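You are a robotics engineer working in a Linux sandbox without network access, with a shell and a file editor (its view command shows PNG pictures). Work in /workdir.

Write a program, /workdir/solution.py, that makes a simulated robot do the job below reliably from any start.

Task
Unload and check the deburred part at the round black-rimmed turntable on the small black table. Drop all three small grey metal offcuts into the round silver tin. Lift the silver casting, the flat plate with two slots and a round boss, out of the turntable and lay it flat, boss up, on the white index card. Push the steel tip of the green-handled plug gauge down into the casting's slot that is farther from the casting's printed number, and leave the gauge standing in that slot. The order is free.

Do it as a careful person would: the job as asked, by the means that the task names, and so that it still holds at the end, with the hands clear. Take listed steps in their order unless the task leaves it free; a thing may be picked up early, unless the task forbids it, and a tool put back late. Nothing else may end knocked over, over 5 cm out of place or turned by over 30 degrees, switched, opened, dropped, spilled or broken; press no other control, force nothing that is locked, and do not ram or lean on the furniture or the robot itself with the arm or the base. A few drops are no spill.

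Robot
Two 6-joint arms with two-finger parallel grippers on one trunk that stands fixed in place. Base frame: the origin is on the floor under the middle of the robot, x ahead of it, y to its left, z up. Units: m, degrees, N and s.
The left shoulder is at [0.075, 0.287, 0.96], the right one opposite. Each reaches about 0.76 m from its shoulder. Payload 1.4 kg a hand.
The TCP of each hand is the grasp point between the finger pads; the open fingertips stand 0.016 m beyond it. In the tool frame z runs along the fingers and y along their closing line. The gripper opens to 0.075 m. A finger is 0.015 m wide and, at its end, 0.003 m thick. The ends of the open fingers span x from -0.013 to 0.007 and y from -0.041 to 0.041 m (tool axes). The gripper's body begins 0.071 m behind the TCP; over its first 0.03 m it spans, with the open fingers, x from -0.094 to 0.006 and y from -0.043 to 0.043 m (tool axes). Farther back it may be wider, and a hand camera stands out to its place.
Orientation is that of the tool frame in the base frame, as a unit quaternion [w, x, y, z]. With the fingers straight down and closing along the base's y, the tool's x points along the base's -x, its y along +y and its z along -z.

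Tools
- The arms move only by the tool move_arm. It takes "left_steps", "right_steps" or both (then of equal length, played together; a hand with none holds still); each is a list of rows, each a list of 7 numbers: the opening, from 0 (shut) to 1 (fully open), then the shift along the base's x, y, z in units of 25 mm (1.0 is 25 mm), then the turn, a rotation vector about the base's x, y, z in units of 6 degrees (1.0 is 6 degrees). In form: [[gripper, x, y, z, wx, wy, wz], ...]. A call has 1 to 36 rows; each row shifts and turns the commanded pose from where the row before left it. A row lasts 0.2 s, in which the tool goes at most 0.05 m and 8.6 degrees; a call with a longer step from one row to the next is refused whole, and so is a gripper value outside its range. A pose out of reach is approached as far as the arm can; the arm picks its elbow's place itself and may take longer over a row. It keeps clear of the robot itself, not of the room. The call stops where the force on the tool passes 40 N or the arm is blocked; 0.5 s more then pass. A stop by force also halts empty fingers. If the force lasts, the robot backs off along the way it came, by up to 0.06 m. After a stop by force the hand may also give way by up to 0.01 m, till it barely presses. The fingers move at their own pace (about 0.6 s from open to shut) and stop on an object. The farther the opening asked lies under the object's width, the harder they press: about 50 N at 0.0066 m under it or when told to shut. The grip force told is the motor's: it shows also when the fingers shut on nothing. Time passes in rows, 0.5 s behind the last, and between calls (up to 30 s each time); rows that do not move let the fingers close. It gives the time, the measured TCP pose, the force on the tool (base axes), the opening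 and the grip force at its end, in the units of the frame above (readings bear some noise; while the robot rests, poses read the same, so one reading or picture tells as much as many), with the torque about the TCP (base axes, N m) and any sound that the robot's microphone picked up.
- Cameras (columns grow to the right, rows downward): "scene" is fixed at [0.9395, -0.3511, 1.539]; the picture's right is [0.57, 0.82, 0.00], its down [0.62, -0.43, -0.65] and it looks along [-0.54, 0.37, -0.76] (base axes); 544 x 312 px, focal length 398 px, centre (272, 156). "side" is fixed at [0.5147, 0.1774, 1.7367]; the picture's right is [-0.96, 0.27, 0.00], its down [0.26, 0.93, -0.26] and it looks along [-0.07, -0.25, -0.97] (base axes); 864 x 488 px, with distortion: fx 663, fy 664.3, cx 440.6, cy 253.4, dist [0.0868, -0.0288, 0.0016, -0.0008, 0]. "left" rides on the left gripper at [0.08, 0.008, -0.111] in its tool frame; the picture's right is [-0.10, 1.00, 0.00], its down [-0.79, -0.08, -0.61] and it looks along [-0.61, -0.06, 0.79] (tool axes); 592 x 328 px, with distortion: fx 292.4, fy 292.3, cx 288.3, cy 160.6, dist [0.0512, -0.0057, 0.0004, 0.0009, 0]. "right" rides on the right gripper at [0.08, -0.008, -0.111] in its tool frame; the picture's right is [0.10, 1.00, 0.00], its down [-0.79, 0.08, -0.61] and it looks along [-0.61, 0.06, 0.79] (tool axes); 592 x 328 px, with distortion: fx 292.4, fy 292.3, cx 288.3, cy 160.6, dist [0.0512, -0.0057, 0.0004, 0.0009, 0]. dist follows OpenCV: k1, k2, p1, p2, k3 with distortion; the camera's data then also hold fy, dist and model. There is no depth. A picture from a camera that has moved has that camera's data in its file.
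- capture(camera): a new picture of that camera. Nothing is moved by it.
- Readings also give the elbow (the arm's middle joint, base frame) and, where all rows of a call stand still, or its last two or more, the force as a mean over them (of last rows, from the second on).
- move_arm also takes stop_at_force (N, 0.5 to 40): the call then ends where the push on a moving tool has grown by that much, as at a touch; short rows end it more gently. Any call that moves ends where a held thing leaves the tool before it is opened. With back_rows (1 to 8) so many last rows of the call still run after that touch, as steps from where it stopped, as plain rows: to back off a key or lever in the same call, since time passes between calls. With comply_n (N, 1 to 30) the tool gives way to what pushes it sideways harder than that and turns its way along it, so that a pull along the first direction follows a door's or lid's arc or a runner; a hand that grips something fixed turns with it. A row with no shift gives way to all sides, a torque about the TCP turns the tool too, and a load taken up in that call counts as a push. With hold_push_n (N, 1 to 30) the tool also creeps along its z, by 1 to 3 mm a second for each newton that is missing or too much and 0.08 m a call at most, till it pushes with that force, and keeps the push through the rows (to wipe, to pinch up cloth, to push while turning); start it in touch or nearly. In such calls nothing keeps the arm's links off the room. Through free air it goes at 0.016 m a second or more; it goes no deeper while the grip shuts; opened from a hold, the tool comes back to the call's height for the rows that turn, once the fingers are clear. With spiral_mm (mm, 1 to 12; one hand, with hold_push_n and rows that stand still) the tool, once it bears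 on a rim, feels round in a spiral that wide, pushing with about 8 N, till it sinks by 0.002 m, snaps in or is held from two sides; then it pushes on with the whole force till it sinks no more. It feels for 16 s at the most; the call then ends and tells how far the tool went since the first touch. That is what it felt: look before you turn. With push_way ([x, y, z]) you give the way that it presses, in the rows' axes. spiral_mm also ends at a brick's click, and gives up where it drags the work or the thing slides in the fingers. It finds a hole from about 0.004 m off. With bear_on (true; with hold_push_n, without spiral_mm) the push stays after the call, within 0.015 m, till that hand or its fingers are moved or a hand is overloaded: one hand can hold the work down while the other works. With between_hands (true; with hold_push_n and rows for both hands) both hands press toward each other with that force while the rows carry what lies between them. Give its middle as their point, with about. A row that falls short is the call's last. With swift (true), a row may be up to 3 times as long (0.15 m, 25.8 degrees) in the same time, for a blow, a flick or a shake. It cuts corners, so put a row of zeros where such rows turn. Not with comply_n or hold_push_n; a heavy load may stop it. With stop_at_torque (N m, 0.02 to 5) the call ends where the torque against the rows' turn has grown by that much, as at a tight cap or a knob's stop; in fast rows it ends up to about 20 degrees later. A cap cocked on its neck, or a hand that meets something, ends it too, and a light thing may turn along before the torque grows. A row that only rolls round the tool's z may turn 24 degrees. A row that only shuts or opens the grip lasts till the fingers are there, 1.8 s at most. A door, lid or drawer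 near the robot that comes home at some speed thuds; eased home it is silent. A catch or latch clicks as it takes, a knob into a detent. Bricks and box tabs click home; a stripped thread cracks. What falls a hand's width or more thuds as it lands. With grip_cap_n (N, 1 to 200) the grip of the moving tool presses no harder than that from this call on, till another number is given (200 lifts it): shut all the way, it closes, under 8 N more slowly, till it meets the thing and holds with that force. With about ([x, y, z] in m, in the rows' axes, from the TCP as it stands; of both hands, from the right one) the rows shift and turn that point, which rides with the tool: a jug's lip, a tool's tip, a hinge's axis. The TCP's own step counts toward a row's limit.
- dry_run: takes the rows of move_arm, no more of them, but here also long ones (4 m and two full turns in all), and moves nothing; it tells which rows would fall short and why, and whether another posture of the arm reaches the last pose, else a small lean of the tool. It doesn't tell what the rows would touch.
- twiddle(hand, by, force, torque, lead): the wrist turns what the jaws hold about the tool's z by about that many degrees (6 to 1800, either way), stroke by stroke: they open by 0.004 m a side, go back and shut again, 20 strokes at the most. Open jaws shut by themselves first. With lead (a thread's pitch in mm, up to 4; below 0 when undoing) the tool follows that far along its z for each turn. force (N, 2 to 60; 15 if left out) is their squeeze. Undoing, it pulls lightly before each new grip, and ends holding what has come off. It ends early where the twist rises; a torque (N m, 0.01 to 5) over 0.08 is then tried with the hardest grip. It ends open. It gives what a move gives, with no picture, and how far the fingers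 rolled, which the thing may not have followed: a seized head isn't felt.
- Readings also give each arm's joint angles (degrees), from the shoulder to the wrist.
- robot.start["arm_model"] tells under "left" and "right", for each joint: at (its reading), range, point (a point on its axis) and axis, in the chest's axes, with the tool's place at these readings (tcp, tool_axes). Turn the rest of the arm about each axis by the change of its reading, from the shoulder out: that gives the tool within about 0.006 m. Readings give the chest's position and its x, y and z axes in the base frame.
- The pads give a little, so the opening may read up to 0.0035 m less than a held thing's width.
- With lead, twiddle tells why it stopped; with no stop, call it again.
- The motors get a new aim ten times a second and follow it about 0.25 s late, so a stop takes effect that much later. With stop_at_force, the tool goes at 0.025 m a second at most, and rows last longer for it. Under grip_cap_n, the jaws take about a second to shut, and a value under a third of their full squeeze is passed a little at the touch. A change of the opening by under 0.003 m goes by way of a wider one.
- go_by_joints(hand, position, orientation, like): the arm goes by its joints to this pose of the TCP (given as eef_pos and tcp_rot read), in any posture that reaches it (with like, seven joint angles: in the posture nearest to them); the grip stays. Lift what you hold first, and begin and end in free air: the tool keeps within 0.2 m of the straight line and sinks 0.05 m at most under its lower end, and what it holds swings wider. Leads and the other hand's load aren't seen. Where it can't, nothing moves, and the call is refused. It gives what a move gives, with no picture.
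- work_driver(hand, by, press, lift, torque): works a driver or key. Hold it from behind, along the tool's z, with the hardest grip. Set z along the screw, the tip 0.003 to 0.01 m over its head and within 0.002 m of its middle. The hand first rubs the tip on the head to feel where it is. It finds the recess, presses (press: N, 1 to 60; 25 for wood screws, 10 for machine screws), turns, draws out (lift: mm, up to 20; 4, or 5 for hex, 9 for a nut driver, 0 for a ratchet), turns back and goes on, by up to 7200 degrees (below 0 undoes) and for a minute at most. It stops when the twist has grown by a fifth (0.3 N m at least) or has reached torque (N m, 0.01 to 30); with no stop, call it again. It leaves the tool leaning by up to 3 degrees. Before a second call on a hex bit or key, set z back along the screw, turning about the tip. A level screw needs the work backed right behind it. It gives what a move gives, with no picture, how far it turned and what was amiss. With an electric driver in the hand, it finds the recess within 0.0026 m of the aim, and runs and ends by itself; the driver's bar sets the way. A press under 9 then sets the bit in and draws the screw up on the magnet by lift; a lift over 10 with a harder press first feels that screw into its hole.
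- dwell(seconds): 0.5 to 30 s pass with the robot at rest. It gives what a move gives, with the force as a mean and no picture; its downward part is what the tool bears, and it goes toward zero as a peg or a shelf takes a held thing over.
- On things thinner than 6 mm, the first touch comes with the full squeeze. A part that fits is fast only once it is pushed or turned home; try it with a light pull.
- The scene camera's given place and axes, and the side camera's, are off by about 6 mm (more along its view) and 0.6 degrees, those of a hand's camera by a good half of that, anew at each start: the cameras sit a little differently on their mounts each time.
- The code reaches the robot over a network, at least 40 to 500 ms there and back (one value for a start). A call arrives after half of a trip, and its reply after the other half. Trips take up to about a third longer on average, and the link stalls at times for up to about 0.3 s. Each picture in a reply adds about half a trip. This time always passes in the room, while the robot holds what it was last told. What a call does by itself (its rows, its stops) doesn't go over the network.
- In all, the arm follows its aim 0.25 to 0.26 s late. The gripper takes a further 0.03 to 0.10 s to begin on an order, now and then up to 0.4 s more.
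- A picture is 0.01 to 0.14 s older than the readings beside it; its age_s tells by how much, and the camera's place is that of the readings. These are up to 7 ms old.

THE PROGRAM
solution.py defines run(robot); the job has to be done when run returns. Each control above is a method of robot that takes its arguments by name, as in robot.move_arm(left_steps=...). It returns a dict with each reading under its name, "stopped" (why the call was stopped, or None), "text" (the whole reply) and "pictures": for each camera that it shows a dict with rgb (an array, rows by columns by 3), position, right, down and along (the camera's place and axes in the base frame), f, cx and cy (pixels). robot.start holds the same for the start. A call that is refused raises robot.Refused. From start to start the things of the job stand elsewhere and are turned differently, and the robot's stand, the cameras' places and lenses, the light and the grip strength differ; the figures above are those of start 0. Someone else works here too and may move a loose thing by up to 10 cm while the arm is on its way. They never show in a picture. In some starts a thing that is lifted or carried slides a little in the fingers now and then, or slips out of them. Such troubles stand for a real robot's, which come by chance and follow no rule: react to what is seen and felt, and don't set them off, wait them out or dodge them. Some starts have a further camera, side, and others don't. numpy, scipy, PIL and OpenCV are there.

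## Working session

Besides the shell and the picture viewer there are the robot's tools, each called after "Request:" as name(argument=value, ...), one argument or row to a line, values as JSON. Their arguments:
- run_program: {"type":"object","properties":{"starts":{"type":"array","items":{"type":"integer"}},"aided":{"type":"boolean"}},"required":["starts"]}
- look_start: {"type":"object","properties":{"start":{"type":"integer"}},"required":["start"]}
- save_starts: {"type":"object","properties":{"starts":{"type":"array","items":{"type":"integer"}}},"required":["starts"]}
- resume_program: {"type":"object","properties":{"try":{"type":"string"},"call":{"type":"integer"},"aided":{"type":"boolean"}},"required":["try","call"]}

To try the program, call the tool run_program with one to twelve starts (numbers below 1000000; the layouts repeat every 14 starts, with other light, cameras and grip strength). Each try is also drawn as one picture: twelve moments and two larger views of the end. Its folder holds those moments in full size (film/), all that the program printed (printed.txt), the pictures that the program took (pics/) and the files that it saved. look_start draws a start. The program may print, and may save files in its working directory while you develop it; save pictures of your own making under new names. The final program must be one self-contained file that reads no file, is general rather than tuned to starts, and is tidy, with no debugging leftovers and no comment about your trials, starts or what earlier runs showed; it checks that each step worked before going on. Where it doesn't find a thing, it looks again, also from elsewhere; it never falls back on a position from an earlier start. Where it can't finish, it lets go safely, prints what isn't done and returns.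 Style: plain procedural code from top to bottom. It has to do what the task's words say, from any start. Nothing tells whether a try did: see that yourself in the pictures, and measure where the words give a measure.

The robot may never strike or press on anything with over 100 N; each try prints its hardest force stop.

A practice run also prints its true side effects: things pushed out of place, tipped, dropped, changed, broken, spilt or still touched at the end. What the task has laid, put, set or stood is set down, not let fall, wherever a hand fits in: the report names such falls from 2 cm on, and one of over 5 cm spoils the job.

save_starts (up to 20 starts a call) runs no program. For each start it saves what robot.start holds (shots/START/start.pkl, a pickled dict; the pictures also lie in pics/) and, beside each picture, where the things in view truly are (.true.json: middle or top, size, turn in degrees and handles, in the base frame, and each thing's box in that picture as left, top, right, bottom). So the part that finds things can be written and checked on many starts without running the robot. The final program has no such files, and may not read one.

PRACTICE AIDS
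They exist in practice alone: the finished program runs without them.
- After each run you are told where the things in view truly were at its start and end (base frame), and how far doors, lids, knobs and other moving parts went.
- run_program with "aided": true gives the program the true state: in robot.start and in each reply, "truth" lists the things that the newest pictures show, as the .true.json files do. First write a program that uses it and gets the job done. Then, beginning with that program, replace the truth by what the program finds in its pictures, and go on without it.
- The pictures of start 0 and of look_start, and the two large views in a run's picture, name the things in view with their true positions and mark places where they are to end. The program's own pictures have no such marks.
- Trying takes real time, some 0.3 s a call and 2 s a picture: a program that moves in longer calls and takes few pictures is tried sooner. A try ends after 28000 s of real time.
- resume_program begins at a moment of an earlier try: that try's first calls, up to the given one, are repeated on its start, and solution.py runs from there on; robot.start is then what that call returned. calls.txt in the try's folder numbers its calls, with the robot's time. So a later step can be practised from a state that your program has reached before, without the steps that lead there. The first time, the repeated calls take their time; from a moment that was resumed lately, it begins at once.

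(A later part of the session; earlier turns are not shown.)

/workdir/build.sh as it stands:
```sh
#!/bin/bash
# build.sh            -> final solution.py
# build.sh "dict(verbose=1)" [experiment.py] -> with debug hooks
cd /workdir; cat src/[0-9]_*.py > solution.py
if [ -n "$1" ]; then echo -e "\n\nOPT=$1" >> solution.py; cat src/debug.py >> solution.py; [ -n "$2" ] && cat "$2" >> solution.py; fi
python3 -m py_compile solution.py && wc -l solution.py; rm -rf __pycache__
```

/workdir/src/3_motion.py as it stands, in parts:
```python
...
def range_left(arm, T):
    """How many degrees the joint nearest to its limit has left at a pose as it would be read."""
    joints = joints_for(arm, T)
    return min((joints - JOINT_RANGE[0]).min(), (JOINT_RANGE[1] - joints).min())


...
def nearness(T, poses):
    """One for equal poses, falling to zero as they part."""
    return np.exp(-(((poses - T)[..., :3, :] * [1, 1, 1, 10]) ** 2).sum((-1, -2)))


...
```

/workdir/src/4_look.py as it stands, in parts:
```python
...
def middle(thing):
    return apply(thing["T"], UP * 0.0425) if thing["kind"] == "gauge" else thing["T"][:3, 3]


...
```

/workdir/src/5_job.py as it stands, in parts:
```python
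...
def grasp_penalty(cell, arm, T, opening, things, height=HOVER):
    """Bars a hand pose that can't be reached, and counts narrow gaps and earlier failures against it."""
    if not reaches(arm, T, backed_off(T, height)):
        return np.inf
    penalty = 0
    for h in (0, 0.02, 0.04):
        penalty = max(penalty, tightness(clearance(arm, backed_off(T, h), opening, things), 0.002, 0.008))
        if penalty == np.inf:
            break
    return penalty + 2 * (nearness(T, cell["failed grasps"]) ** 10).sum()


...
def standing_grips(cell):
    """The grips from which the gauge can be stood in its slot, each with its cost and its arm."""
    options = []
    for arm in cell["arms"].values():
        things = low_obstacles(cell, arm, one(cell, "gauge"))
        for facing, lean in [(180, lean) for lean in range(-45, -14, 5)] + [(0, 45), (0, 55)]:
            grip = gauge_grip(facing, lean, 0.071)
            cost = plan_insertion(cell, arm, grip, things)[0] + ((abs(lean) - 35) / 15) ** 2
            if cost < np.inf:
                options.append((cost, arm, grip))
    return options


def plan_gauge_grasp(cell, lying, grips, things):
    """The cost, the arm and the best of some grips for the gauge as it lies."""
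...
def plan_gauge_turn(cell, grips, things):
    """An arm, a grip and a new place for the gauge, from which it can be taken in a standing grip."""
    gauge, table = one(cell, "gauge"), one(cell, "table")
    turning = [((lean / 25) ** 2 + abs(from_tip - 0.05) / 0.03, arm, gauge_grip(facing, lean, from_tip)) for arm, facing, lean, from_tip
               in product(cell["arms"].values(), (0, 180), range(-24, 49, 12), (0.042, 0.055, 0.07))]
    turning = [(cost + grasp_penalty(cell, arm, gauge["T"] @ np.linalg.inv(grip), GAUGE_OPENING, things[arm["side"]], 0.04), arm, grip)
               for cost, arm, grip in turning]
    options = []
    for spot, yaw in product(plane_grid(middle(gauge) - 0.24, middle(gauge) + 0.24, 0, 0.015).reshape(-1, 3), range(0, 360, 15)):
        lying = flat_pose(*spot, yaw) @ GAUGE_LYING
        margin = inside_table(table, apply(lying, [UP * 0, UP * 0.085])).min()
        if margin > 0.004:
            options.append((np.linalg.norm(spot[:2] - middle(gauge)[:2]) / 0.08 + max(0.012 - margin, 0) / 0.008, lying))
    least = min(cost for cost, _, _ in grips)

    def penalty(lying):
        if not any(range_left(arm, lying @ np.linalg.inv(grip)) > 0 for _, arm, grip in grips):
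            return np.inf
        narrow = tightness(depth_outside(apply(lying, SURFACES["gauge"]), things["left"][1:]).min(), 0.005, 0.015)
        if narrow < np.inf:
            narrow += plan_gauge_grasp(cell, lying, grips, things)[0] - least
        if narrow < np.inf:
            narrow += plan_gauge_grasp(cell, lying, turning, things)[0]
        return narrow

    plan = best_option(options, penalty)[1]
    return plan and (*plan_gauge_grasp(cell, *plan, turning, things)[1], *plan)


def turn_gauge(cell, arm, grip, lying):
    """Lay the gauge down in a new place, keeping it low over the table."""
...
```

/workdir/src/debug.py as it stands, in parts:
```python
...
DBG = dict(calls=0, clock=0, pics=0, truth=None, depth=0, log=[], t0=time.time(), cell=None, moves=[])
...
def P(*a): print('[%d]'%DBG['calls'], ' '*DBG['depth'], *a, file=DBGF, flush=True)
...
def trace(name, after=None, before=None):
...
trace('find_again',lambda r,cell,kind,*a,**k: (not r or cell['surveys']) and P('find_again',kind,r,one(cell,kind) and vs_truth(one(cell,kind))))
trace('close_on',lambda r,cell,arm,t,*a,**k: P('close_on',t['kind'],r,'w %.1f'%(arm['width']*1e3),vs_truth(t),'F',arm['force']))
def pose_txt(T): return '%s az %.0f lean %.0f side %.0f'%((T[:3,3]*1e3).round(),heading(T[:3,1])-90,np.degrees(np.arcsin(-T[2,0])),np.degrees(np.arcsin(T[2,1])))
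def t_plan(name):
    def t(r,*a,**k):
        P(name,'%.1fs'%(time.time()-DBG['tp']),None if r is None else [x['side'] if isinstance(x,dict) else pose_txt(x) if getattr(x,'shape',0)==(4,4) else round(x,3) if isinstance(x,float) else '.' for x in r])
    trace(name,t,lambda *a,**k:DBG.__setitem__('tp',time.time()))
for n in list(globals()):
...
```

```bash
    if not watch(cell, other_arm(cell, arm), targets, 0.2, avoid, along=heading(slot_bottom(cell)[:3, 0])):
        park(cell, other_arm(cell, arm))


def measure_gauge(cell, arm):
    """Find the held gauge against the casting itself, in both hands' views and the fixed ones."""
    casting, views = one(cell, "casting"), all_views(cell)
    for view in views[:2]:
        fit([view], [casting], [(view, view["T"], spread(1, 0.2))], (1.5, 1), others(cell, casting))
    return measure_load(cell, arm, views, spread(2, 2)) and not is_missing(cell, casting, views)


def tip_in_slot(cell):
    """The end of the gauge's tip, measured from the bottom of its slot."""
    return apply(np.linalg.inv(slot_bottom(cell)), one(cell, "gauge")["T"][:3, 3])


def hand_for_tip(cell, arm, tip):
    """The hand pose that holds the gauge upright with its tip at a place measured from the slot's bottom."""
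    gauge = one(cell, "gauge")["T"]
    axis = np.cross(gauge[:3, 2], UP)
    step = np.r_[apply(slot_bottom(cell), tip) - gauge[:3, 3], unit(axis) * np.radians(tilt(gauge))]
    return nudge(true_pose(arm), step, gauge[:3, 3])


def insert_gauge(cell, arm):
    """Line the held gauge up over the slot and push it home; tells whether it stands on the bottom."""
    plan = plan_insertion(cell, arm, arm["grip"], low_obstacles(cell, arm, None))[1]
    if not plan or not travel(cell, arm, raised(*plan, PLATE + 0.02), low=True):
        return False
    for height in (0.008, 0.003):
        if not still_holds(cell, arm) or not measure_gauge(cell, arm):
            return False
        move_straight(cell, arm, hand_for_tip(cell, arm, UP * (PLATE + height)), 0.004, within=0.0008)
    measure_gauge(cell, arm)
    for across in (0, 0.002, -0.002, 0.004, -0.004, 0.006, -0.006):
        move_straight(cell, arm, hand_for_tip(cell, arm, (0, across, PLATE - 0.007)), 0.001)
        P('tip', tip_in_slot(cell) * 1e3, 'tilt %.1f' % tilt(arm["held"]["T"]), vs_truth(arm["held"]))
        if tip_in_slot(cell)[2] < PLATE - 0.004:
            break
    for depth in (0.004, -0.006, -0.001):
        move_straight(cell, arm, hand_for_tip(cell, arm, tip_in_slot(cell) * [1, 1, 0] + UP * depth), 0.002)
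        measure_gauge(cell, arm)
        P('tip', tip_in_slot(cell) * 1e3, 'tilt %.1f' % tilt(arm["held"]["T"]), vs_truth(arm["held"]))
    return tip_in_slot(cell)[2] < 0.004


def gauge_is_standing(cell):
    gauge, (along, across, height) = one(cell, "gauge"), np.abs(tip_in_slot(cell))
    return gauge["sure"] and tilt(gauge["T"]) < 10 and along < 0.025 and across < 0.005 and height < 0.006


def stand_gauge(cell):
    gauge = one(cell, "gauge")
    for _ in range(2):
        if not gauge["sure"]:
            survey(cell)
        if gauge_is_standing(cell):
            return
        grips = standing_grips(cell)
        things = {side: low_obstacles(cell, arm, gauge) for side, arm in cell["arms"].items()}
        cost, plan = plan_gauge_grasp(cell, gauge["T"], grips, things)
        if plan is None:
            turn_gauge(cell, *plan_gauge_turn(cell, grips, things))
            continue
        arm, grip = plan
        watch_slot(cell, arm, grip)
        if not take(cell, arm, gauge, gauge["T"] @ np.linalg.inv(grip), GAUGE_OPENING, 0.04):
            continue
        move_straight(cell, arm, raised(true_pose(arm), 0.03), within=0.005)
        measure_load(cell, arm, [hand_view(cell, arm)], spread(1.5, 2))
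        insert_gauge(cell, arm)
        let_go(cell, arm, GAUGE_OPENING)
        withdraw(cell, arm, 0.03)
        gauge["sure"] = refine(all_views(cell), gauge, others(cell, gauge), spread(2, 4))[0] > LEAST_SUPPORT["gauge"]


# ---------------------------------------------------------------- the job

def room(table):
    """Further things to keep clear of: the trunk's beam, the bench to the left, the pins round the turntable."""
    return [dict(kind="room", model=model([], [prism(*block)]), T=T) for block, T in (
        ((rectangle(30, 0, 280, 900), 0, 870), np.eye(4)),
        ((rectangle(0, 550, 2000, 500), -700, 700), table["T"]),
        ((circle(0, 0, 97), 0, 58), table["T"]))]


def set_up(robot):
    """The state of the work: both arms, the fixed cameras and the things found."""
    start = robot.start
    cell = {"robot": robot, "arms": {}, "things": [], "room": [], "cameras": {}, "number side": 1,
            "surveys": 0, "offcuts left": 3, "empty spots": [], "failed grasps": np.zeros((0, 4, 4))}
    for side, y in (("left", 0.3), ("right", -0.3)):
        cell["arms"][side] = dict(side=side, base=np.array(start["chest position"]) + [0.06, y, 0], opening=FULL_OPENING,
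                                  held=None, grip=None, load=0, load_point=np.zeros(3), droop=np.zeros(6), friction=FRICTION, samples=[],
                                  errors=ERROR_USUAL, seen_at=np.zeros((0, 4, 4)), local_errors=np.zeros((0, 6)))
    take_readings(cell, start)
    for side, arm in cell["arms"].items():
        arm.update(command=arm["read"], mount=camera_mount(arm, start["pictures"][side]))
    views = {name: make_view(start["pictures"][name]) for name in ("scene", "side") if name in start["pictures"]}
    for view in views.values():
        mask_arms(view, cell["arms"].values())
    table = find_table(list(views.values()))
    cell["things"].append(table)
    cell["cameras"] = {name: view["T"] for name, view in views.items()}
    cell["room"] = room(table)
    for kind in ("casting", "tin", "card", "gauge"):
        find_again(cell, kind, list(views.values()))
    for thing in all_of(cell, "casting"):
        thing["sure"] = False
    return cell


def run(robot):
    cell = set_up(robot)
    survey(cell)
    clear_offcuts(cell)
    place_casting(cell)
    stand_gauge(cell)
    for arm in cell["arms"].values():
        park(cell, arm)
E
sed -i 's/"offcuts left": 3, "empty spots": \[\]}/"offcuts left": 3, "empty spots": [], "number side": 1, "failed grasps": np.zeros((0,4,4))}/' dev.py
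cat > t13.py <<'E'
from dev import *
def P(*a): pass
for s in [int(x) for x in sys.argv[1:]] or range(14):
    cell=fake_cell(s); casting=one(cell,'casting'); t0=time.time(); places=casting_places(cell)
    arm,T=plan_casting_grasp(cell,places); grip=np.linalg.inv(T)@casting['T']; t1=time.time()
    c,(H,)=plan_casting_place(arm,grip,places,low_obstacles(cell,arm,casting)); t2=time.time()
    print('start',s,'%.1fs %.1fs'%(t1-t0,t2-t1),arm['side'],pose_txt(T),'-> %.1f'%c,pose_txt(H),'off',((H@grip)[:2,3]-one(cell,'card')['T'][:2,3])*1e3)
    casting['T']=flat_pose(*(H@grip)[:3,3],heading((H@grip)[:3,0])); t0=time.time()
    grips=standing_grips(cell); gauge=one(cell,'gauge'); things={side:low_obstacles(cell,a,gauge) for side,a in cell['arms'].items()}
    print('   grips %.1fs'%(time.time()-t0),[(round(c,1),a['side'][0],round(np.degrees(np.arctan2(-g[0,2],-g[2,2])))) for c,a,g in grips]); t0=time.time()
    c,plan=plan_gauge_grasp(cell,gauge['T'],grips,things)
    if plan: print('   direct',c,plan[0]['side'],pose_txt(gauge['T']@np.linalg.inv(plan[1]))); lying=gauge['T']
    else:
        arm,grip,lying=plan_gauge_turn(cell,grips,things)
        print('   turn %.1fs'%(time.time()-t0),arm['side'],pose_txt(gauge['T']@np.linalg.inv(grip)),'->',pose_txt(lying@np.linalg.inv(grip)),'handle end',(apply(np.linalg.inv(one(cell,'table')['T'])@lying,UP*.085)[:2]*1e3).round(),'tip az',round(heading(-lying[:3,2])))
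    c,(arm,grip)=plan_gauge_grasp(cell,lying,grips,things); T=lying@np.linalg.inv(grip)
    c2,(H,)=plan_insertion(cell,arm,grip,things[arm['side']])
    print('   pick %.1f'%c,arm['side'],pose_txt(T),joints_for(arm,T).round(),'insert %.1f'%c2,pose_txt(H),joints_for(arm,H).round())
E
(python3 t13.py 0 1 2 3 4 5 6 > v/o1.txt 2>&1 & python3 t13.py 7 8 9 10 11 12 13 > v/o2.txt 2>&1; wait); cat v/o1.txt v/o2.txt
```

```text
start 0 6.5s 0.2s left [619.  -6. 828.] az -45 lean 65 side 3 -> 0.1 [ 553. -213.  777.] az -25 lean 65 side -0 off [-1.99 -0.17]
   grips 1.8s [(0.1, 'l', 50), (0.0, 'l', 55), (1.1, 'l', 60), (1.6, 'l', 65), (2.4, 'l', 70), (3.9, 'l', 75), (0.4, 'r', 45), (0.1, 'r', 50), (0.0, 'r', 55), (0.1, 'r', 60), (0.4, 'r', 65), (1.0, 'r', 70), (1.8, 'r', 75), (6.9, 'r', -45), (6.1, 'r', -35)]
   direct 8.066051386859769 right [ 486. -289.  756.] az 5 lean 55 side 0
   pick 8.1 right [ 486. -289.  756.] az 5 lean 55 side 0 [  0.  37. 126. -38.  -4.  -3.] insert 4.4 [ 566. -146.  822.] az -90 lean -35 side 0 [  3.  65.  39.  74. -35.  93.]
start 1 5.1s 0.1s left [655. 100. 828.] az -45 lean 60 side 3 -> 0.2 [ 613. -110.  777.] az -10 lean 60 side 0 off [-2.69 -0.87]
   grips 1.3s [(0.4, 'l', 45), (0.1, 'l', 50), (0.0, 'l', 55), (0.6, 'l', 60), (1.2, 'l', 65), (1.9, 'l', 70), (2.8, 'l', 75), (0.5, 'r', 45), (0.1, 'r', 50), (0.0, 'r', 55), (0.1, 'r', 60), (0.5, 'r', 65), (1.0, 'r', 70), (1.8, 'r', 75)]
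   turn 8.5s right [ 557. -180.  758.] az 5 lean 12 side 0 -> [ 568. -189.  758.] az -45 lean 12 side 0 handle end [-152. -297.] tip az -45
   pick 0.0 right [ 545. -166.  758.] az -225 lean -35 side 0 [  30.   58.   71.   41.   34. -108.] insert 0.0 [596. -37. 819.] az 24 lean 55 side 0 [27. 48. 76.  1.  2.  1.]
start 2 6.1s 0.1s left [584.  29. 828.] az -45 lean 50 side 3 -> 0.1 [ 518. -178.  777.] az -25 lean 50 side 0 off [-1.99 -0.17]
   grips 1.6s [(0.4, 'l', 45), (0.1, 'l', 50), (0.0, 'l', 55), (1.1, 'l', 60), (1.6, 'l', 65), (2.5, 'l', 70), (3.9, 'l', 75), (0.4, 'r', 45), (0.1, 'r', 50), (0.0, 'r', 55), (0.1, 'r', 60), (0.4, 'r', 65), (1.0, 'r', 70), (1.8, 'r', 75), (6.1, 'r', -45), (5.7, 'r', -35)]
   direct 7.595019183890313 right [ 451. -254.  756.] az 5 lean 55 side 0
   pick 7.6 right [ 451. -254.  756.] az 5 lean 55 side 0 [  7.  35. 133. -43.   2.   1.] insert 3.9 [ 533. -111.  822.] az -78 lean -35 side 0 [  7.  67.  36.  80. -35.  84.]
start 3 5.7s 0.1s left [584. 100. 828.] az -45 lean 45 side 3 -> 0.0 [ 524. -109.  777.] az -20 lean 45 side -0 off [ 0. -0.]
   grips 1.3s [(0.4, 'l', 45), (0.1, 'l', 50), (0.0, 'l', 55), (0.7, 'l', 60), (1.1, 'l', 65), (1.9, 'l', 70), (3.3, 'l', 75), (6.5, 'l', -45), (6.9, 'l', -35), (0.4, 'r', 45), (0.1, 'r', 50), (0.0, 'r', 55), (0.1, 'r', 60), (0.4, 'r', 65), (1.0, 'r', 70), (1.8, 'r', 75), (6.8, 'r', -45), (6.2, 'r', -35)]
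   direct 8.075237905466132 right [ 451. -183.  756.] az 5 lean 55 side 0
   pick 8.1 right [ 451. -183.  756.] az 5 lean 55 side 0 [ 21.  36. 129. -39.  13.   9.] insert 4.4 [532. -40. 822.] az -78 lean -35 side 0 [ 15.  69.  32.  77. -35.  93.]
start 4 5.6s 0.1s left [584.  29. 828.] az -45 lean 50 side 3 -> 0.1 [ 518. -178.  777.] az -25 lean 50 side 0 off [-1.99 -0.17]
   grips 1.7s [(0.4, 'l', 45), (0.1, 'l', 50), (0.0, 'l', 55), (1.1, 'l', 60), (1.6, 'l', 65), (2.5, 'l', 70), (3.9, 'l', 75), (0.4, 'r', 45), (0.1, 'r', 50), (0.0, 'r', 55), (0.1, 'r', 60), (0.4, 'r', 65), (1.0, 'r', 70), (1.8, 'r', 75), (6.1, 'r', -45), (5.7, 'r', -35)]
   direct 7.595019183890313 right [ 451. -254.  756.] az 5 lean 55 side 0
   pick 7.6 right [ 451. -254.  756.] az 5 lean 55 side 0 [  7.  35. 133. -43.   2.   1.] insert 3.9 [ 533. -111.  822.] az -78 lean -35 side 0 [  7.  67.  36.  80. -35.  84.]
start 5 5.7s 0.1s left [619.  64. 828.] az -45 lean 45 side 3 -> 2.2 [ 548. -110.  777.] az -25 lean 45 side -0 off [-17.08 -11.5 ]
   grips 1.4s [(0.5, 'l', 45), (0.1, 'l', 50), (0.0, 'l', 55), (0.3, 'l', 60), (1.0, 'l', 65), (2.0, 'l', 70), (3.7, 'l', 75), (0.5, 'r', 45), (0.1, 'r', 50), (0.0, 'r', 55), (0.1, 'r', 60), (0.5, 'r', 65), (1.0, 'r', 70), (1.8, 'r', 75), (7.2, 'r', -45), (6.7, 'r', -35)]
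   direct 8.604731076087544 right [ 486. -219.  756.] az 5 lean 55 side 0
   pick 8.6 right [ 486. -219.  756.] az 5 lean 55 side 0 [ 13.  38. 124. -36.   6.   4.] insert 4.9 [554. -29. 822.] az -216 lean -35 side 0 [  42.   67.   35.   69.   34. -105.]
start 6 5.9s 0.1s left [655.  29. 828.] az -45 lean 65 side 3 -> 0.0 [ 590. -178.  777.] az -25 lean 65 side -0 off [ 0. -0.]
   grips 1.4s [(0.1, 'l', 50), (0.0, 'l', 55), (0.8, 'l', 60), (1.2, 'l', 65), (2.3, 'l', 70), (3.3, 'l', 75), (0.5, 'r', 45), (0.1, 'r', 50), (0.0, 'r', 55), (0.1, 'r', 60), (0.5, 'r', 65), (1.0, 'r', 70), (1.8, 'r', 75), (7.1, 'r', -45), (6.8, 'r', -35)]
   direct 8.726234700557907 right [ 522. -254.  756.] az 5 lean 55 side 0
   pick 8.7 right [ 522. -254.  756.] az 5 lean 55 side 0 [  6.  41. 116. -31.   1.   0.] insert 5.0 [596. -96. 822.] az -222 lean -35 side 0 [  34.   69.   32.   69.   34. -107.]
start 7 5.7s 0.1s left [655. 100. 828.] az -45 lean 50 side 3 -> 0.0 [ 590. -107.  777.] az -25 lean 50 side 0 off [ 0. -0.]
   grips 1.2s [(0.4, 'l', 45), (0.1, 'l', 50), (0.0, 'l', 55), (0.5, 'l', 60), (0.9, 'l', 65), (1.9, 'l', 70), (2.8, 'l', 75), (0.5, 'r', 45), (0.1, 'r', 50), (0.0, 'r', 55), (0.1, 'r', 60), (0.5, 'r', 65), (1.0, 'r', 70), (1.8, 'r', 75)]
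   turn 24.6s right [ 557. -180.  758.] az 5 lean 12 side 0 -> [ 568. -189.  758.] az -45 lean 12 side 0 handle end [-152. -297.] tip az -45
   pick 2.4 right [ 545. -166.  758.] az -225 lean -35 side 0 [  30.   58.   71.   41.   34. -108.] insert 0.0 [593. -35. 819.] az 24 lean 55 side 0 [27. 48. 77.  0.  2.  2.]
start 8 7.8s 0.3s left [619. 135. 828.] az -45 lean 60 side 3 -> 3.3 [609. -76. 777.] az 5 lean 60 side 0 off [-19.56  -4.16]
   grips 1.5s [(0.4, 'l', 45), (0.1, 'l', 50), (0.1, 'l', 55), (0.8, 'l', 60), (1.2, 'l', 65), (1.8, 'l', 70), (2.7, 'l', 75), (0.4, 'r', 45), (0.1, 'r', 50), (0.0, 'r', 55), (0.1, 'r', 60), (0.4, 'r', 65), (1.0, 'r', 70), (1.9, 'r', 75), (7.6, 'r', -45)]
   direct 9.456614191659954 right [ 487. -148.  757.] az 5 lean 45 side 0
   pick 9.5 right [ 487. -148.  757.] az 5 lean 45 side 0 [ 23.  37. 109. -10.  13.  13.] insert 7.2 [582. -14. 821.] az -90 lean -45 side 0 [ 15.  75.  27.  64. -43. 110.]
start 9 6.6s 0.1s left [549.  64. 828.] az -45 lean 55 side 3 -> 2.9 [ 524. -132.  777.] az 0 lean 55 side -0 off [ -7.21 -20.  ]
   grips 1.8s [(0.5, 'l', 45), (0.1, 'l', 50), (0.1, 'l', 55), (1.6, 'l', 60), (2.1, 'l', 65), (3.1, 'l', 70), (4.7, 'l', 75), (6.6, 'l', -45), (6.7, 'l', -35), (0.4, 'r', 45), (0.1, 'r', 50), (0.0, 'r', 55), (0.1, 'r', 60), (0.4, 'r', 65), (1.0, 'r', 70), (1.8, 'r', 75), (5.9, 'r', -45), (5.5, 'r', -35)]
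   direct 7.373785435337114 right [ 416. -219.  756.] az 5 lean 55 side 0
   pick 7.4 right [ 416. -219.  756.] az 5 lean 55 side 0 [ 16.  33. 140. -48.   9.   6.] insert 3.7 [499. -51. 822.] az -234 lean -35 side 0 [ 45.  69.  32.  85.  35. -80.]
start 10 6.0s 0.1s left [619. 135. 828.] az -45 lean 45 side 3 -> 0.0 [559. -74. 777.] az -20 lean 45 side -0 off [ 0. -0.]
   grips 1.4s [(0.4, 'l', 45), (0.1, 'l', 50), (0.0, 'l', 55), (0.4, 'l', 60), (0.8, 'l', 65), (1.4, 'l', 70), (2.7, 'l', 75), (6.8, 'l', -45), (6.9, 'l', -35), (0.4, 'r', 45), (0.1, 'r', 50), (0.0, 'r', 55), (0.1, 'r', 60), (0.4, 'r', 65), (1.0, 'r', 70), (1.8, 'r', 75), (7.5, 'r', -45), (7.0, 'r', -35)]
   direct 8.825288538059425 left [ 486. -148.  756.] az 5 lean 55 side 0
   pick 8.8 left [ 486. -148.  756.] az 5 lean 55 side 0 [-55.  75.  34.  36. -45. -45.] insert 5.1 [558.  -1. 822.] az -150 lean -35 side 0 [-44.  70.  30.  69. -33. 110.]
start 11 5.8s 0.2s left [619.  -6. 828.] az -45 lean 65 side 3 -> 1.7 [ 554. -212.  777.] az -25 lean 65 side -0 off [-15.88  -8.24]
   grips 1.6s [(0.1, 'l', 50), (0.0, 'l', 55), (1.1, 'l', 60), (1.6, 'l', 65), (2.6, 'l', 70), (3.8, 'l', 75), (0.4, 'r', 45), (0.1, 'r', 50), (0.0, 'r', 55), (0.1, 'r', 60), (0.4, 'r', 65), (1.0, 'r', 70), (1.8, 'r', 75), (6.9, 'r', -45), (6.1, 'r', -35)]
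   direct 8.071976909934305 right [ 486. -289.  756.] az 5 lean 55 side 0
   pick 8.1 right [ 486. -289.  756.] az 5 lean 55 side 0 [  0.  37. 126. -38.  -4.  -3.] insert 4.4 [ 567. -145.  822.] az -90 lean -35 side 0 [  3.  66.  38.  74. -35.  93.]
start 12 6.0s 0.1s left [584.  29. 828.] az -45 lean 60 side 3 -> 1.3 [ 542. -170.  777.] az -10 lean 60 side 0 off [-10.76   0.53]
   grips 1.4s [(0.5, 'l', 45), (0.1, 'l', 50), (0.0, 'l', 55), (1.6, 'l', 60), (2.1, 'l', 65), (2.9, 'l', 70), (4.1, 'l', 75), (0.4, 'r', 45), (0.1, 'r', 50), (0.0, 'r', 55), (0.1, 'r', 60), (0.4, 'r', 65), (1.0, 'r', 70), (1.8, 'r', 75), (6.5, 'r', -45), (5.7, 'r', -35)]
   direct 7.65340912480989 right [ 451. -254.  756.] az 5 lean 55 side 0
   pick 7.7 right [ 451. -254.  756.] az 5 lean 55 side 0 [  7.  35. 133. -43.   2.   1.] insert 4.0 [ 537. -102.  822.] az -78 lean -35 side 0 [  8.  68.  33.  81. -35.  85.]
start 13 6.2s 0.2s left [655.  29. 828.] az -45 lean 65 side 3 -> 4.0 [ 595. -165.  777.] az -20 lean 65 side -0 off [-25.13  -2.89]
   grips 1.4s [(0.1, 'l', 50), (0.0, 'l', 55), (0.9, 'l', 60), (1.6, 'l', 65), (2.3, 'l', 70), (3.5, 'l', 75), (0.5, 'r', 45), (0.1, 'r', 50), (0.0, 'r', 55), (0.1, 'r', 60), (0.5, 'r', 65), (1.0, 'r', 70), (1.8, 'r', 75), (7.2, 'r', -45), (6.8, 'r', -35)]
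   direct 8.695761673495415 right [ 522. -254.  756.] az 5 lean 55 side 0
   pick 8.7 right [ 522. -254.  756.] az 5 lean 55 side 0 [  6.  41. 116. -31.   1.   0.] insert 5.0 [600. -97. 822.] az -96 lean -35 side 0 [  8.  71.  28.  72. -34. 107.]
```

```bash
cd /workdir && python3 - <<'E'
s=open('src/5_job.py').read()
s=s.replace('''    return penalty + 2 * (nearness(T, cell["failed grasps"]) ** 10).sum()''','''    return penalty + (max(12 - range_left(arm, T), 0) / 8) ** 2 + 2 * (nearness(T, cell["failed grasps"]) ** 10).sum()''')
s=s.replace('''middle(gauge) - 0.24, middle(gauge) + 0.24, 0, 0.015)''','''middle(gauge) - 0.2, middle(gauge) + 0.2, 0, 0.015)''')
s=s.replace('''/ 0.08 + max(0.012''','''/ 0.05 + max(0.012''')
s=s.replace('''    return options


def plan_gauge_grasp''','''    return options


def plan_gauge_grasp''')
s=s.replace('''    least = min(cost for cost, _, _ in grips)

    def penalty(lying):
        if not any(range_left(arm, lying @ np.linalg.inv(grip)) > 0 for _, arm, grip in grips):
            return np.inf
''','''    least = min(cost for cost, _, _ in grips)
    grips = [option for option in grips if option[0] < least + 1.2]

    def penalty(lying):
        if not any(range_left(arm, lying @ np.linalg.inv(grip)) > 2 for _, arm, grip in grips):
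            return np.inf
''')
open('src/5_job.py','w').write(s)
s=open('t13.py').read()
s=s.replace("    if plan: print(","    if 0: print(").replace("    print('   grips","    0 and print('   grips").replace("    print('start'","    print(s); 0 and print('start'").replace("c,plan=plan_gauge_grasp","t0=time.time(); c,plan=plan_gauge_grasp")
open('t13.py','w').write(s)
E
(python3 t13.py 0 1 2 3 5 6 7 > v/o1.txt 2>&1 & python3 t13.py 8 9 10 11 12 13 > v/o2.txt 2>&1; wait); cat v/o1.txt v/o2.txt
```

```text
0
   turn 13.4s right [ 519. -286.  758.] az 5 lean 24 side 0 -> [ 583. -297.  758.] az 60 lean 24 side 0 handle end [ -91. -361.] tip az 60
   pick 0.2 right [ 568. -324.  758.] az -120 lean -35 side 0 [-17.  60.  66.  45. -34. 105.] insert 0.0 [ 556. -141.  819.] az 18 lean 55 side 0 [ 18.  36. 100. -11.  -0.  -0.]
1
   turn 8.9s right [ 557. -180.  758.] az 5 lean 12 side 0 -> [ 563. -179.  758.] az -45 lean 12 side 0 handle end [-157. -287.] tip az -45
   pick 0.3 right [ 540. -156.  758.] az -225 lean -35 side 0 [  32.   58.   70.   42.   34. -106.] insert 0.0 [596. -37. 819.] az 24 lean 55 side 0 [27. 48. 76.  1.  2.  1.]
2
   turn 13.1s right [ 486. -251.  758.] az 5 lean 12 side 0 -> [ 495. -259.  758.] az -255 lean 12 side 0 handle end [-115. -364.] tip az 105
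   pick 0.1 right [ 503. -290.  758.] az -75 lean -30 side 0 [-13.  72.  40.  84. -26.  59.] insert 0.0 [ 521. -107.  818.] az 24 lean 60 side 0 [ 22.  33. 111. -24.  -1.  -1.]
3
   turn 14.0s right [ 488. -180.  757.] az 5 lean 0 side 0 -> [ 494. -186.  757.] az -255 lean 0 side 0 handle end [-115. -364.] tip az 105
   pick 0.0 right [ 503. -220.  758.] az -75 lean -35 side 0 [ -6.  71.  45.  79. -32.  65.] insert 0.0 [521. -37. 819.] az 30 lean 55 side 0 [ 30.  37.  98. -10.  -0.  -0.]
5
   turn 12.1s right [ 523. -216.  757.] az 5 lean 0 side 0 -> [ 529. -202.  757.] az -45 lean 0 side 0 handle end [-157. -272.] tip az -45
   pick 0.3 right [ 504. -177.  758.] az -225 lean -35 side 0 [  32.   51.   85.   34.   34. -106.] insert 0.0 [551. -40. 819.] az 30 lean 55 side 0 [27. 41. 90. -6. -2. -2.]
6
   turn 15.4s right [ 553. -252.  758.] az 5 lean 36 side 0 -> [ 618. -264.  758.] az 60 lean 36 side 0 handle end [ -91. -361.] tip az 60
   pick 1.4 right [ 604. -289.  758.] az -120 lean -35 side 0 [-12.  65.  57.  46. -33. 112.] insert 0.0 [ 593. -105.  819.] az 18 lean 55 side 0 [21. 43. 86. -4.  2.  1.]
7
   turn 10.6s right [ 557. -180.  758.] az 5 lean 12 side 0 -> [ 548. -179.  758.] az -45 lean 12 side 0 handle end [-172. -287.] tip az -45
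   pick 0.2 right [ 525. -156.  758.] az -225 lean -35 side 0 [  33.   56.   75.   41.   34. -105.] insert 0.0 [593. -35. 819.] az 24 lean 55 side 0 [27. 48. 77.  0.  2.  2.]
8
   turn 8.4s right [ 521. -145.  758.] az 5 lean 12 side 0 -> [ 524. -146.  758.] az -60 lean 12 side 0 handle end [-151. -282.] tip az -60
   pick 0.0 right [ 508. -117.  758.] az -240 lean -35 side 0 [ 38.  69.  48.  69.  35. -80.] insert 0.0 [573.  -9. 819.] az 30 lean 55 side 0 [29. 47. 79. -1. -0. -0.]
9
   turn 7.3s right [ 453. -216.  757.] az 5 lean 0 side 0 -> [ 459. -217.  757.] az -45 lean 0 side 0 handle end [-157. -287.] tip az -45
   pick 0.0 right [ 434. -192.  758.] az -225 lean -35 side 0 [  36.   43.  104.   27.   34. -101.] insert 0.0 [494. -63. 819.] az 30 lean 55 side 0 [ 28.  32. 108. -14.  -2.  -1.]
10
   turn 13.1s right [ 521. -145.  758.] az 5 lean 12 side 0 -> [ 512. -144.  758.] az -45 lean 12 side 0 handle end [-172. -287.] tip az -45
   pick 0.0 right [ 489. -121.  758.] az -225 lean -35 side 0 [ 39.  56.  76.  44.  35. -97.] insert 0.0 [556.  -2. 819.] az 30 lean 55 side 0 [31. 45. 83. -2.  1.  1.]
11
   turn 14.0s right [ 519. -286.  758.] az 5 lean 24 side 0 -> [ 583. -297.  758.] az 60 lean 24 side 0 handle end [ -91. -361.] tip az 60
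   pick 0.2 right [ 568. -324.  758.] az -120 lean -35 side 0 [-17.  60.  66.  45. -34. 105.] insert 0.0 [ 557. -140.  819.] az 18 lean 55 side 0 [ 18.  36. 100. -11.  -0.  -0.]
12
   turn 7.6s right [ 488. -251.  757.] az 5 lean 0 side 0 -> [ 491. -254.  757.] az -60 lean 0 side 0 handle end [-151. -282.] tip az -60
   pick 0.1 right [ 473. -223.  758.] az -240 lean -35 side 0 [ 29.  50.  87.  42.  35. -92.] insert 0.0 [525. -98. 819.] az 24 lean 55 side 0 [ 23.  34. 104. -13.  -1.  -0.]
13
   turn 13.4s right [ 544. -252.  758.] az 5 lean 12 side 0 -> [ 539. -241.  758.] az -60 lean 12 side 0 handle end [-166. -282.] tip az -60
   pick 0.0 right [ 529. -223.  758.] az -240 lean -35 side 0 [ 25.  58.  70.  48.  35. -96.] insert 0.0 [591. -93. 819.] az 24 lean 55 side 0 [21. 44. 85. -4. -3. -2.]
```

```bash
cd /workdir && python3 - <<'E'
s=open('src/5_job.py').read()
s=s.replace('''        if plan is None:
            turn_gauge(''','''        if cost > 5:
            turn_gauge(''')
open('src/5_job.py','w').write(s)
s=open('src/debug.py').read()
s=s.replace('''trace('close_on',lambda r,cell,arm,t,*a,**k: P('close_on',''','''trace('take',lambda r,cell,arm,t,*a,**k: P('take',''')
s=s.replace('''        P(name,'%.1fs'%(time.time()-DBG['tp']),None if r is None else [x['side'] if isinstance(x,dict) else pose_txt(x) if getattr(x,'shape',0)==(4,4) else round(x,3) if isinstance(x,float) else '.' for x in r])
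    trace(name,t,lambda *a,**k:DBG.__setitem__('tp',time.time()))''','''        DBG['planning']-=1
        def txt(x): return [txt(y) for y in x] if isinstance(x,(list,tuple)) else x['side'] if isinstance(x,dict) else pose_txt(x) if getattr(x,'shape',0)==(4,4) else round(float(x),3) if isinstance(x,float) else x
        if not DBG['planning'] and name not in('plan_insertion',): P(name,'%.1fs'%(time.time()-DBG['tp']),txt(r))
    def b(*a,**k):
        if not DBG['planning']: DBG['tp']=time.time()
        DBG['planning']+=1
    DBG['planning']=0; trace(name,t,b)''')
open('src/debug.py','w').write(s)
E
./build.sh "dict(verbose=1)"
```

```text
1757 solution.py
```

Request:
run_program(
  starts=[0,1],
  aided=true,
)

```text
start 0: the program ran to its end; ended at 491 s after 233 calls; force stops 0; side effects: none; picture: runs/010_start0/film.png
truly, at the start (base frame, m): sprue offcut middle [0.509, -0.227, 0.744], turned -135.0 degrees; offcut tin middle [0.499, -0.053, 0.765], turned -135.0 degrees; sprue offcut middle [0.512, -0.181, 0.744], turned -115.0 degrees; sprue offcut middle [0.507, 0.11, 0.744], turned 6.0 degrees; finished casting middle [0.654, 0.03, 0.819], turned -135.0 degrees; index card middle [0.575, -0.169, 0.741], turned -85.0 degrees; plug gauge middle [0.523, -0.286, 0.747], turned -85.0 degrees; deburred slot top [0.659, 0.062, 0.797], turned -135.0 degrees
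truly, at the end (base frame, m): sprue offcut middle [0.501, -0.05, 0.764], turned -152.0 degrees; offcut tin middle [0.499, -0.053, 0.765], turned -135.0 degrees; finished casting middle [0.58, -0.166, 0.765], turned -81.0 degrees; index card middle [0.577, -0.169, 0.741], turned -86.0 degrees; plug gauge middle [0.556, -0.143, 0.785], turned 111.0 degrees; deburred slot top [0.557, -0.144, 0.742], turned -81.0 degrees
truly, parts that move: black turntable turns from 0 (shut) to 360 (open) degrees: -0 at the start, -0 to -0 on the way, -0 at the end

start 1: the program ran to its end; ended at 378 s after 151 calls; force stops 0; side effects: none; picture: runs/010_start1/film.png
truly, at the start (base frame, m): sprue offcut middle [0.534, -0.11, 0.744], turned 133.0 degrees; offcut tin middle [0.534, 0.053, 0.765], turned -135.0 degrees; sprue offcut middle [0.522, -0.042, 0.744], turned 114.0 degrees; sprue offcut middle [0.558, 0.197, 0.744], turned -105.0 degrees; finished casting middle [0.69, 0.136, 0.819], turned -135.0 degrees; index card middle [0.624, -0.061, 0.741], turned 63.0 degrees; plug gauge middle [0.559, -0.18, 0.747], turned -85.0 degrees; deburred slot top [0.694, 0.168, 0.797], turned -135.0 degrees
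truly, at the end (base frame, m): sprue offcut middle [0.539, 0.077, 0.748], turned -133.0 degrees; offcut tin middle [0.534, 0.053, 0.765], turned -135.0 degrees; sprue offcut middle [0.55, 0.065, 0.748], turned -139.0 degrees; sprue offcut middle [0.533, 0.046, 0.748], turned 155.0 degrees; finished casting middle [0.622, -0.062, 0.765], turned -100.0 degrees; index card middle [0.624, -0.061, 0.741], turned 63.0 degrees; plug gauge middle [0.566, -0.18, 0.747], turned -135.0 degrees; deburred slot top [0.606, -0.034, 0.742], turned -100.0 degrees
truly, parts that move: black turntable turns from 0 (shut) to 360 (open) degrees: -0 at the start, -0 to -0 on the way, 0 at the end
```

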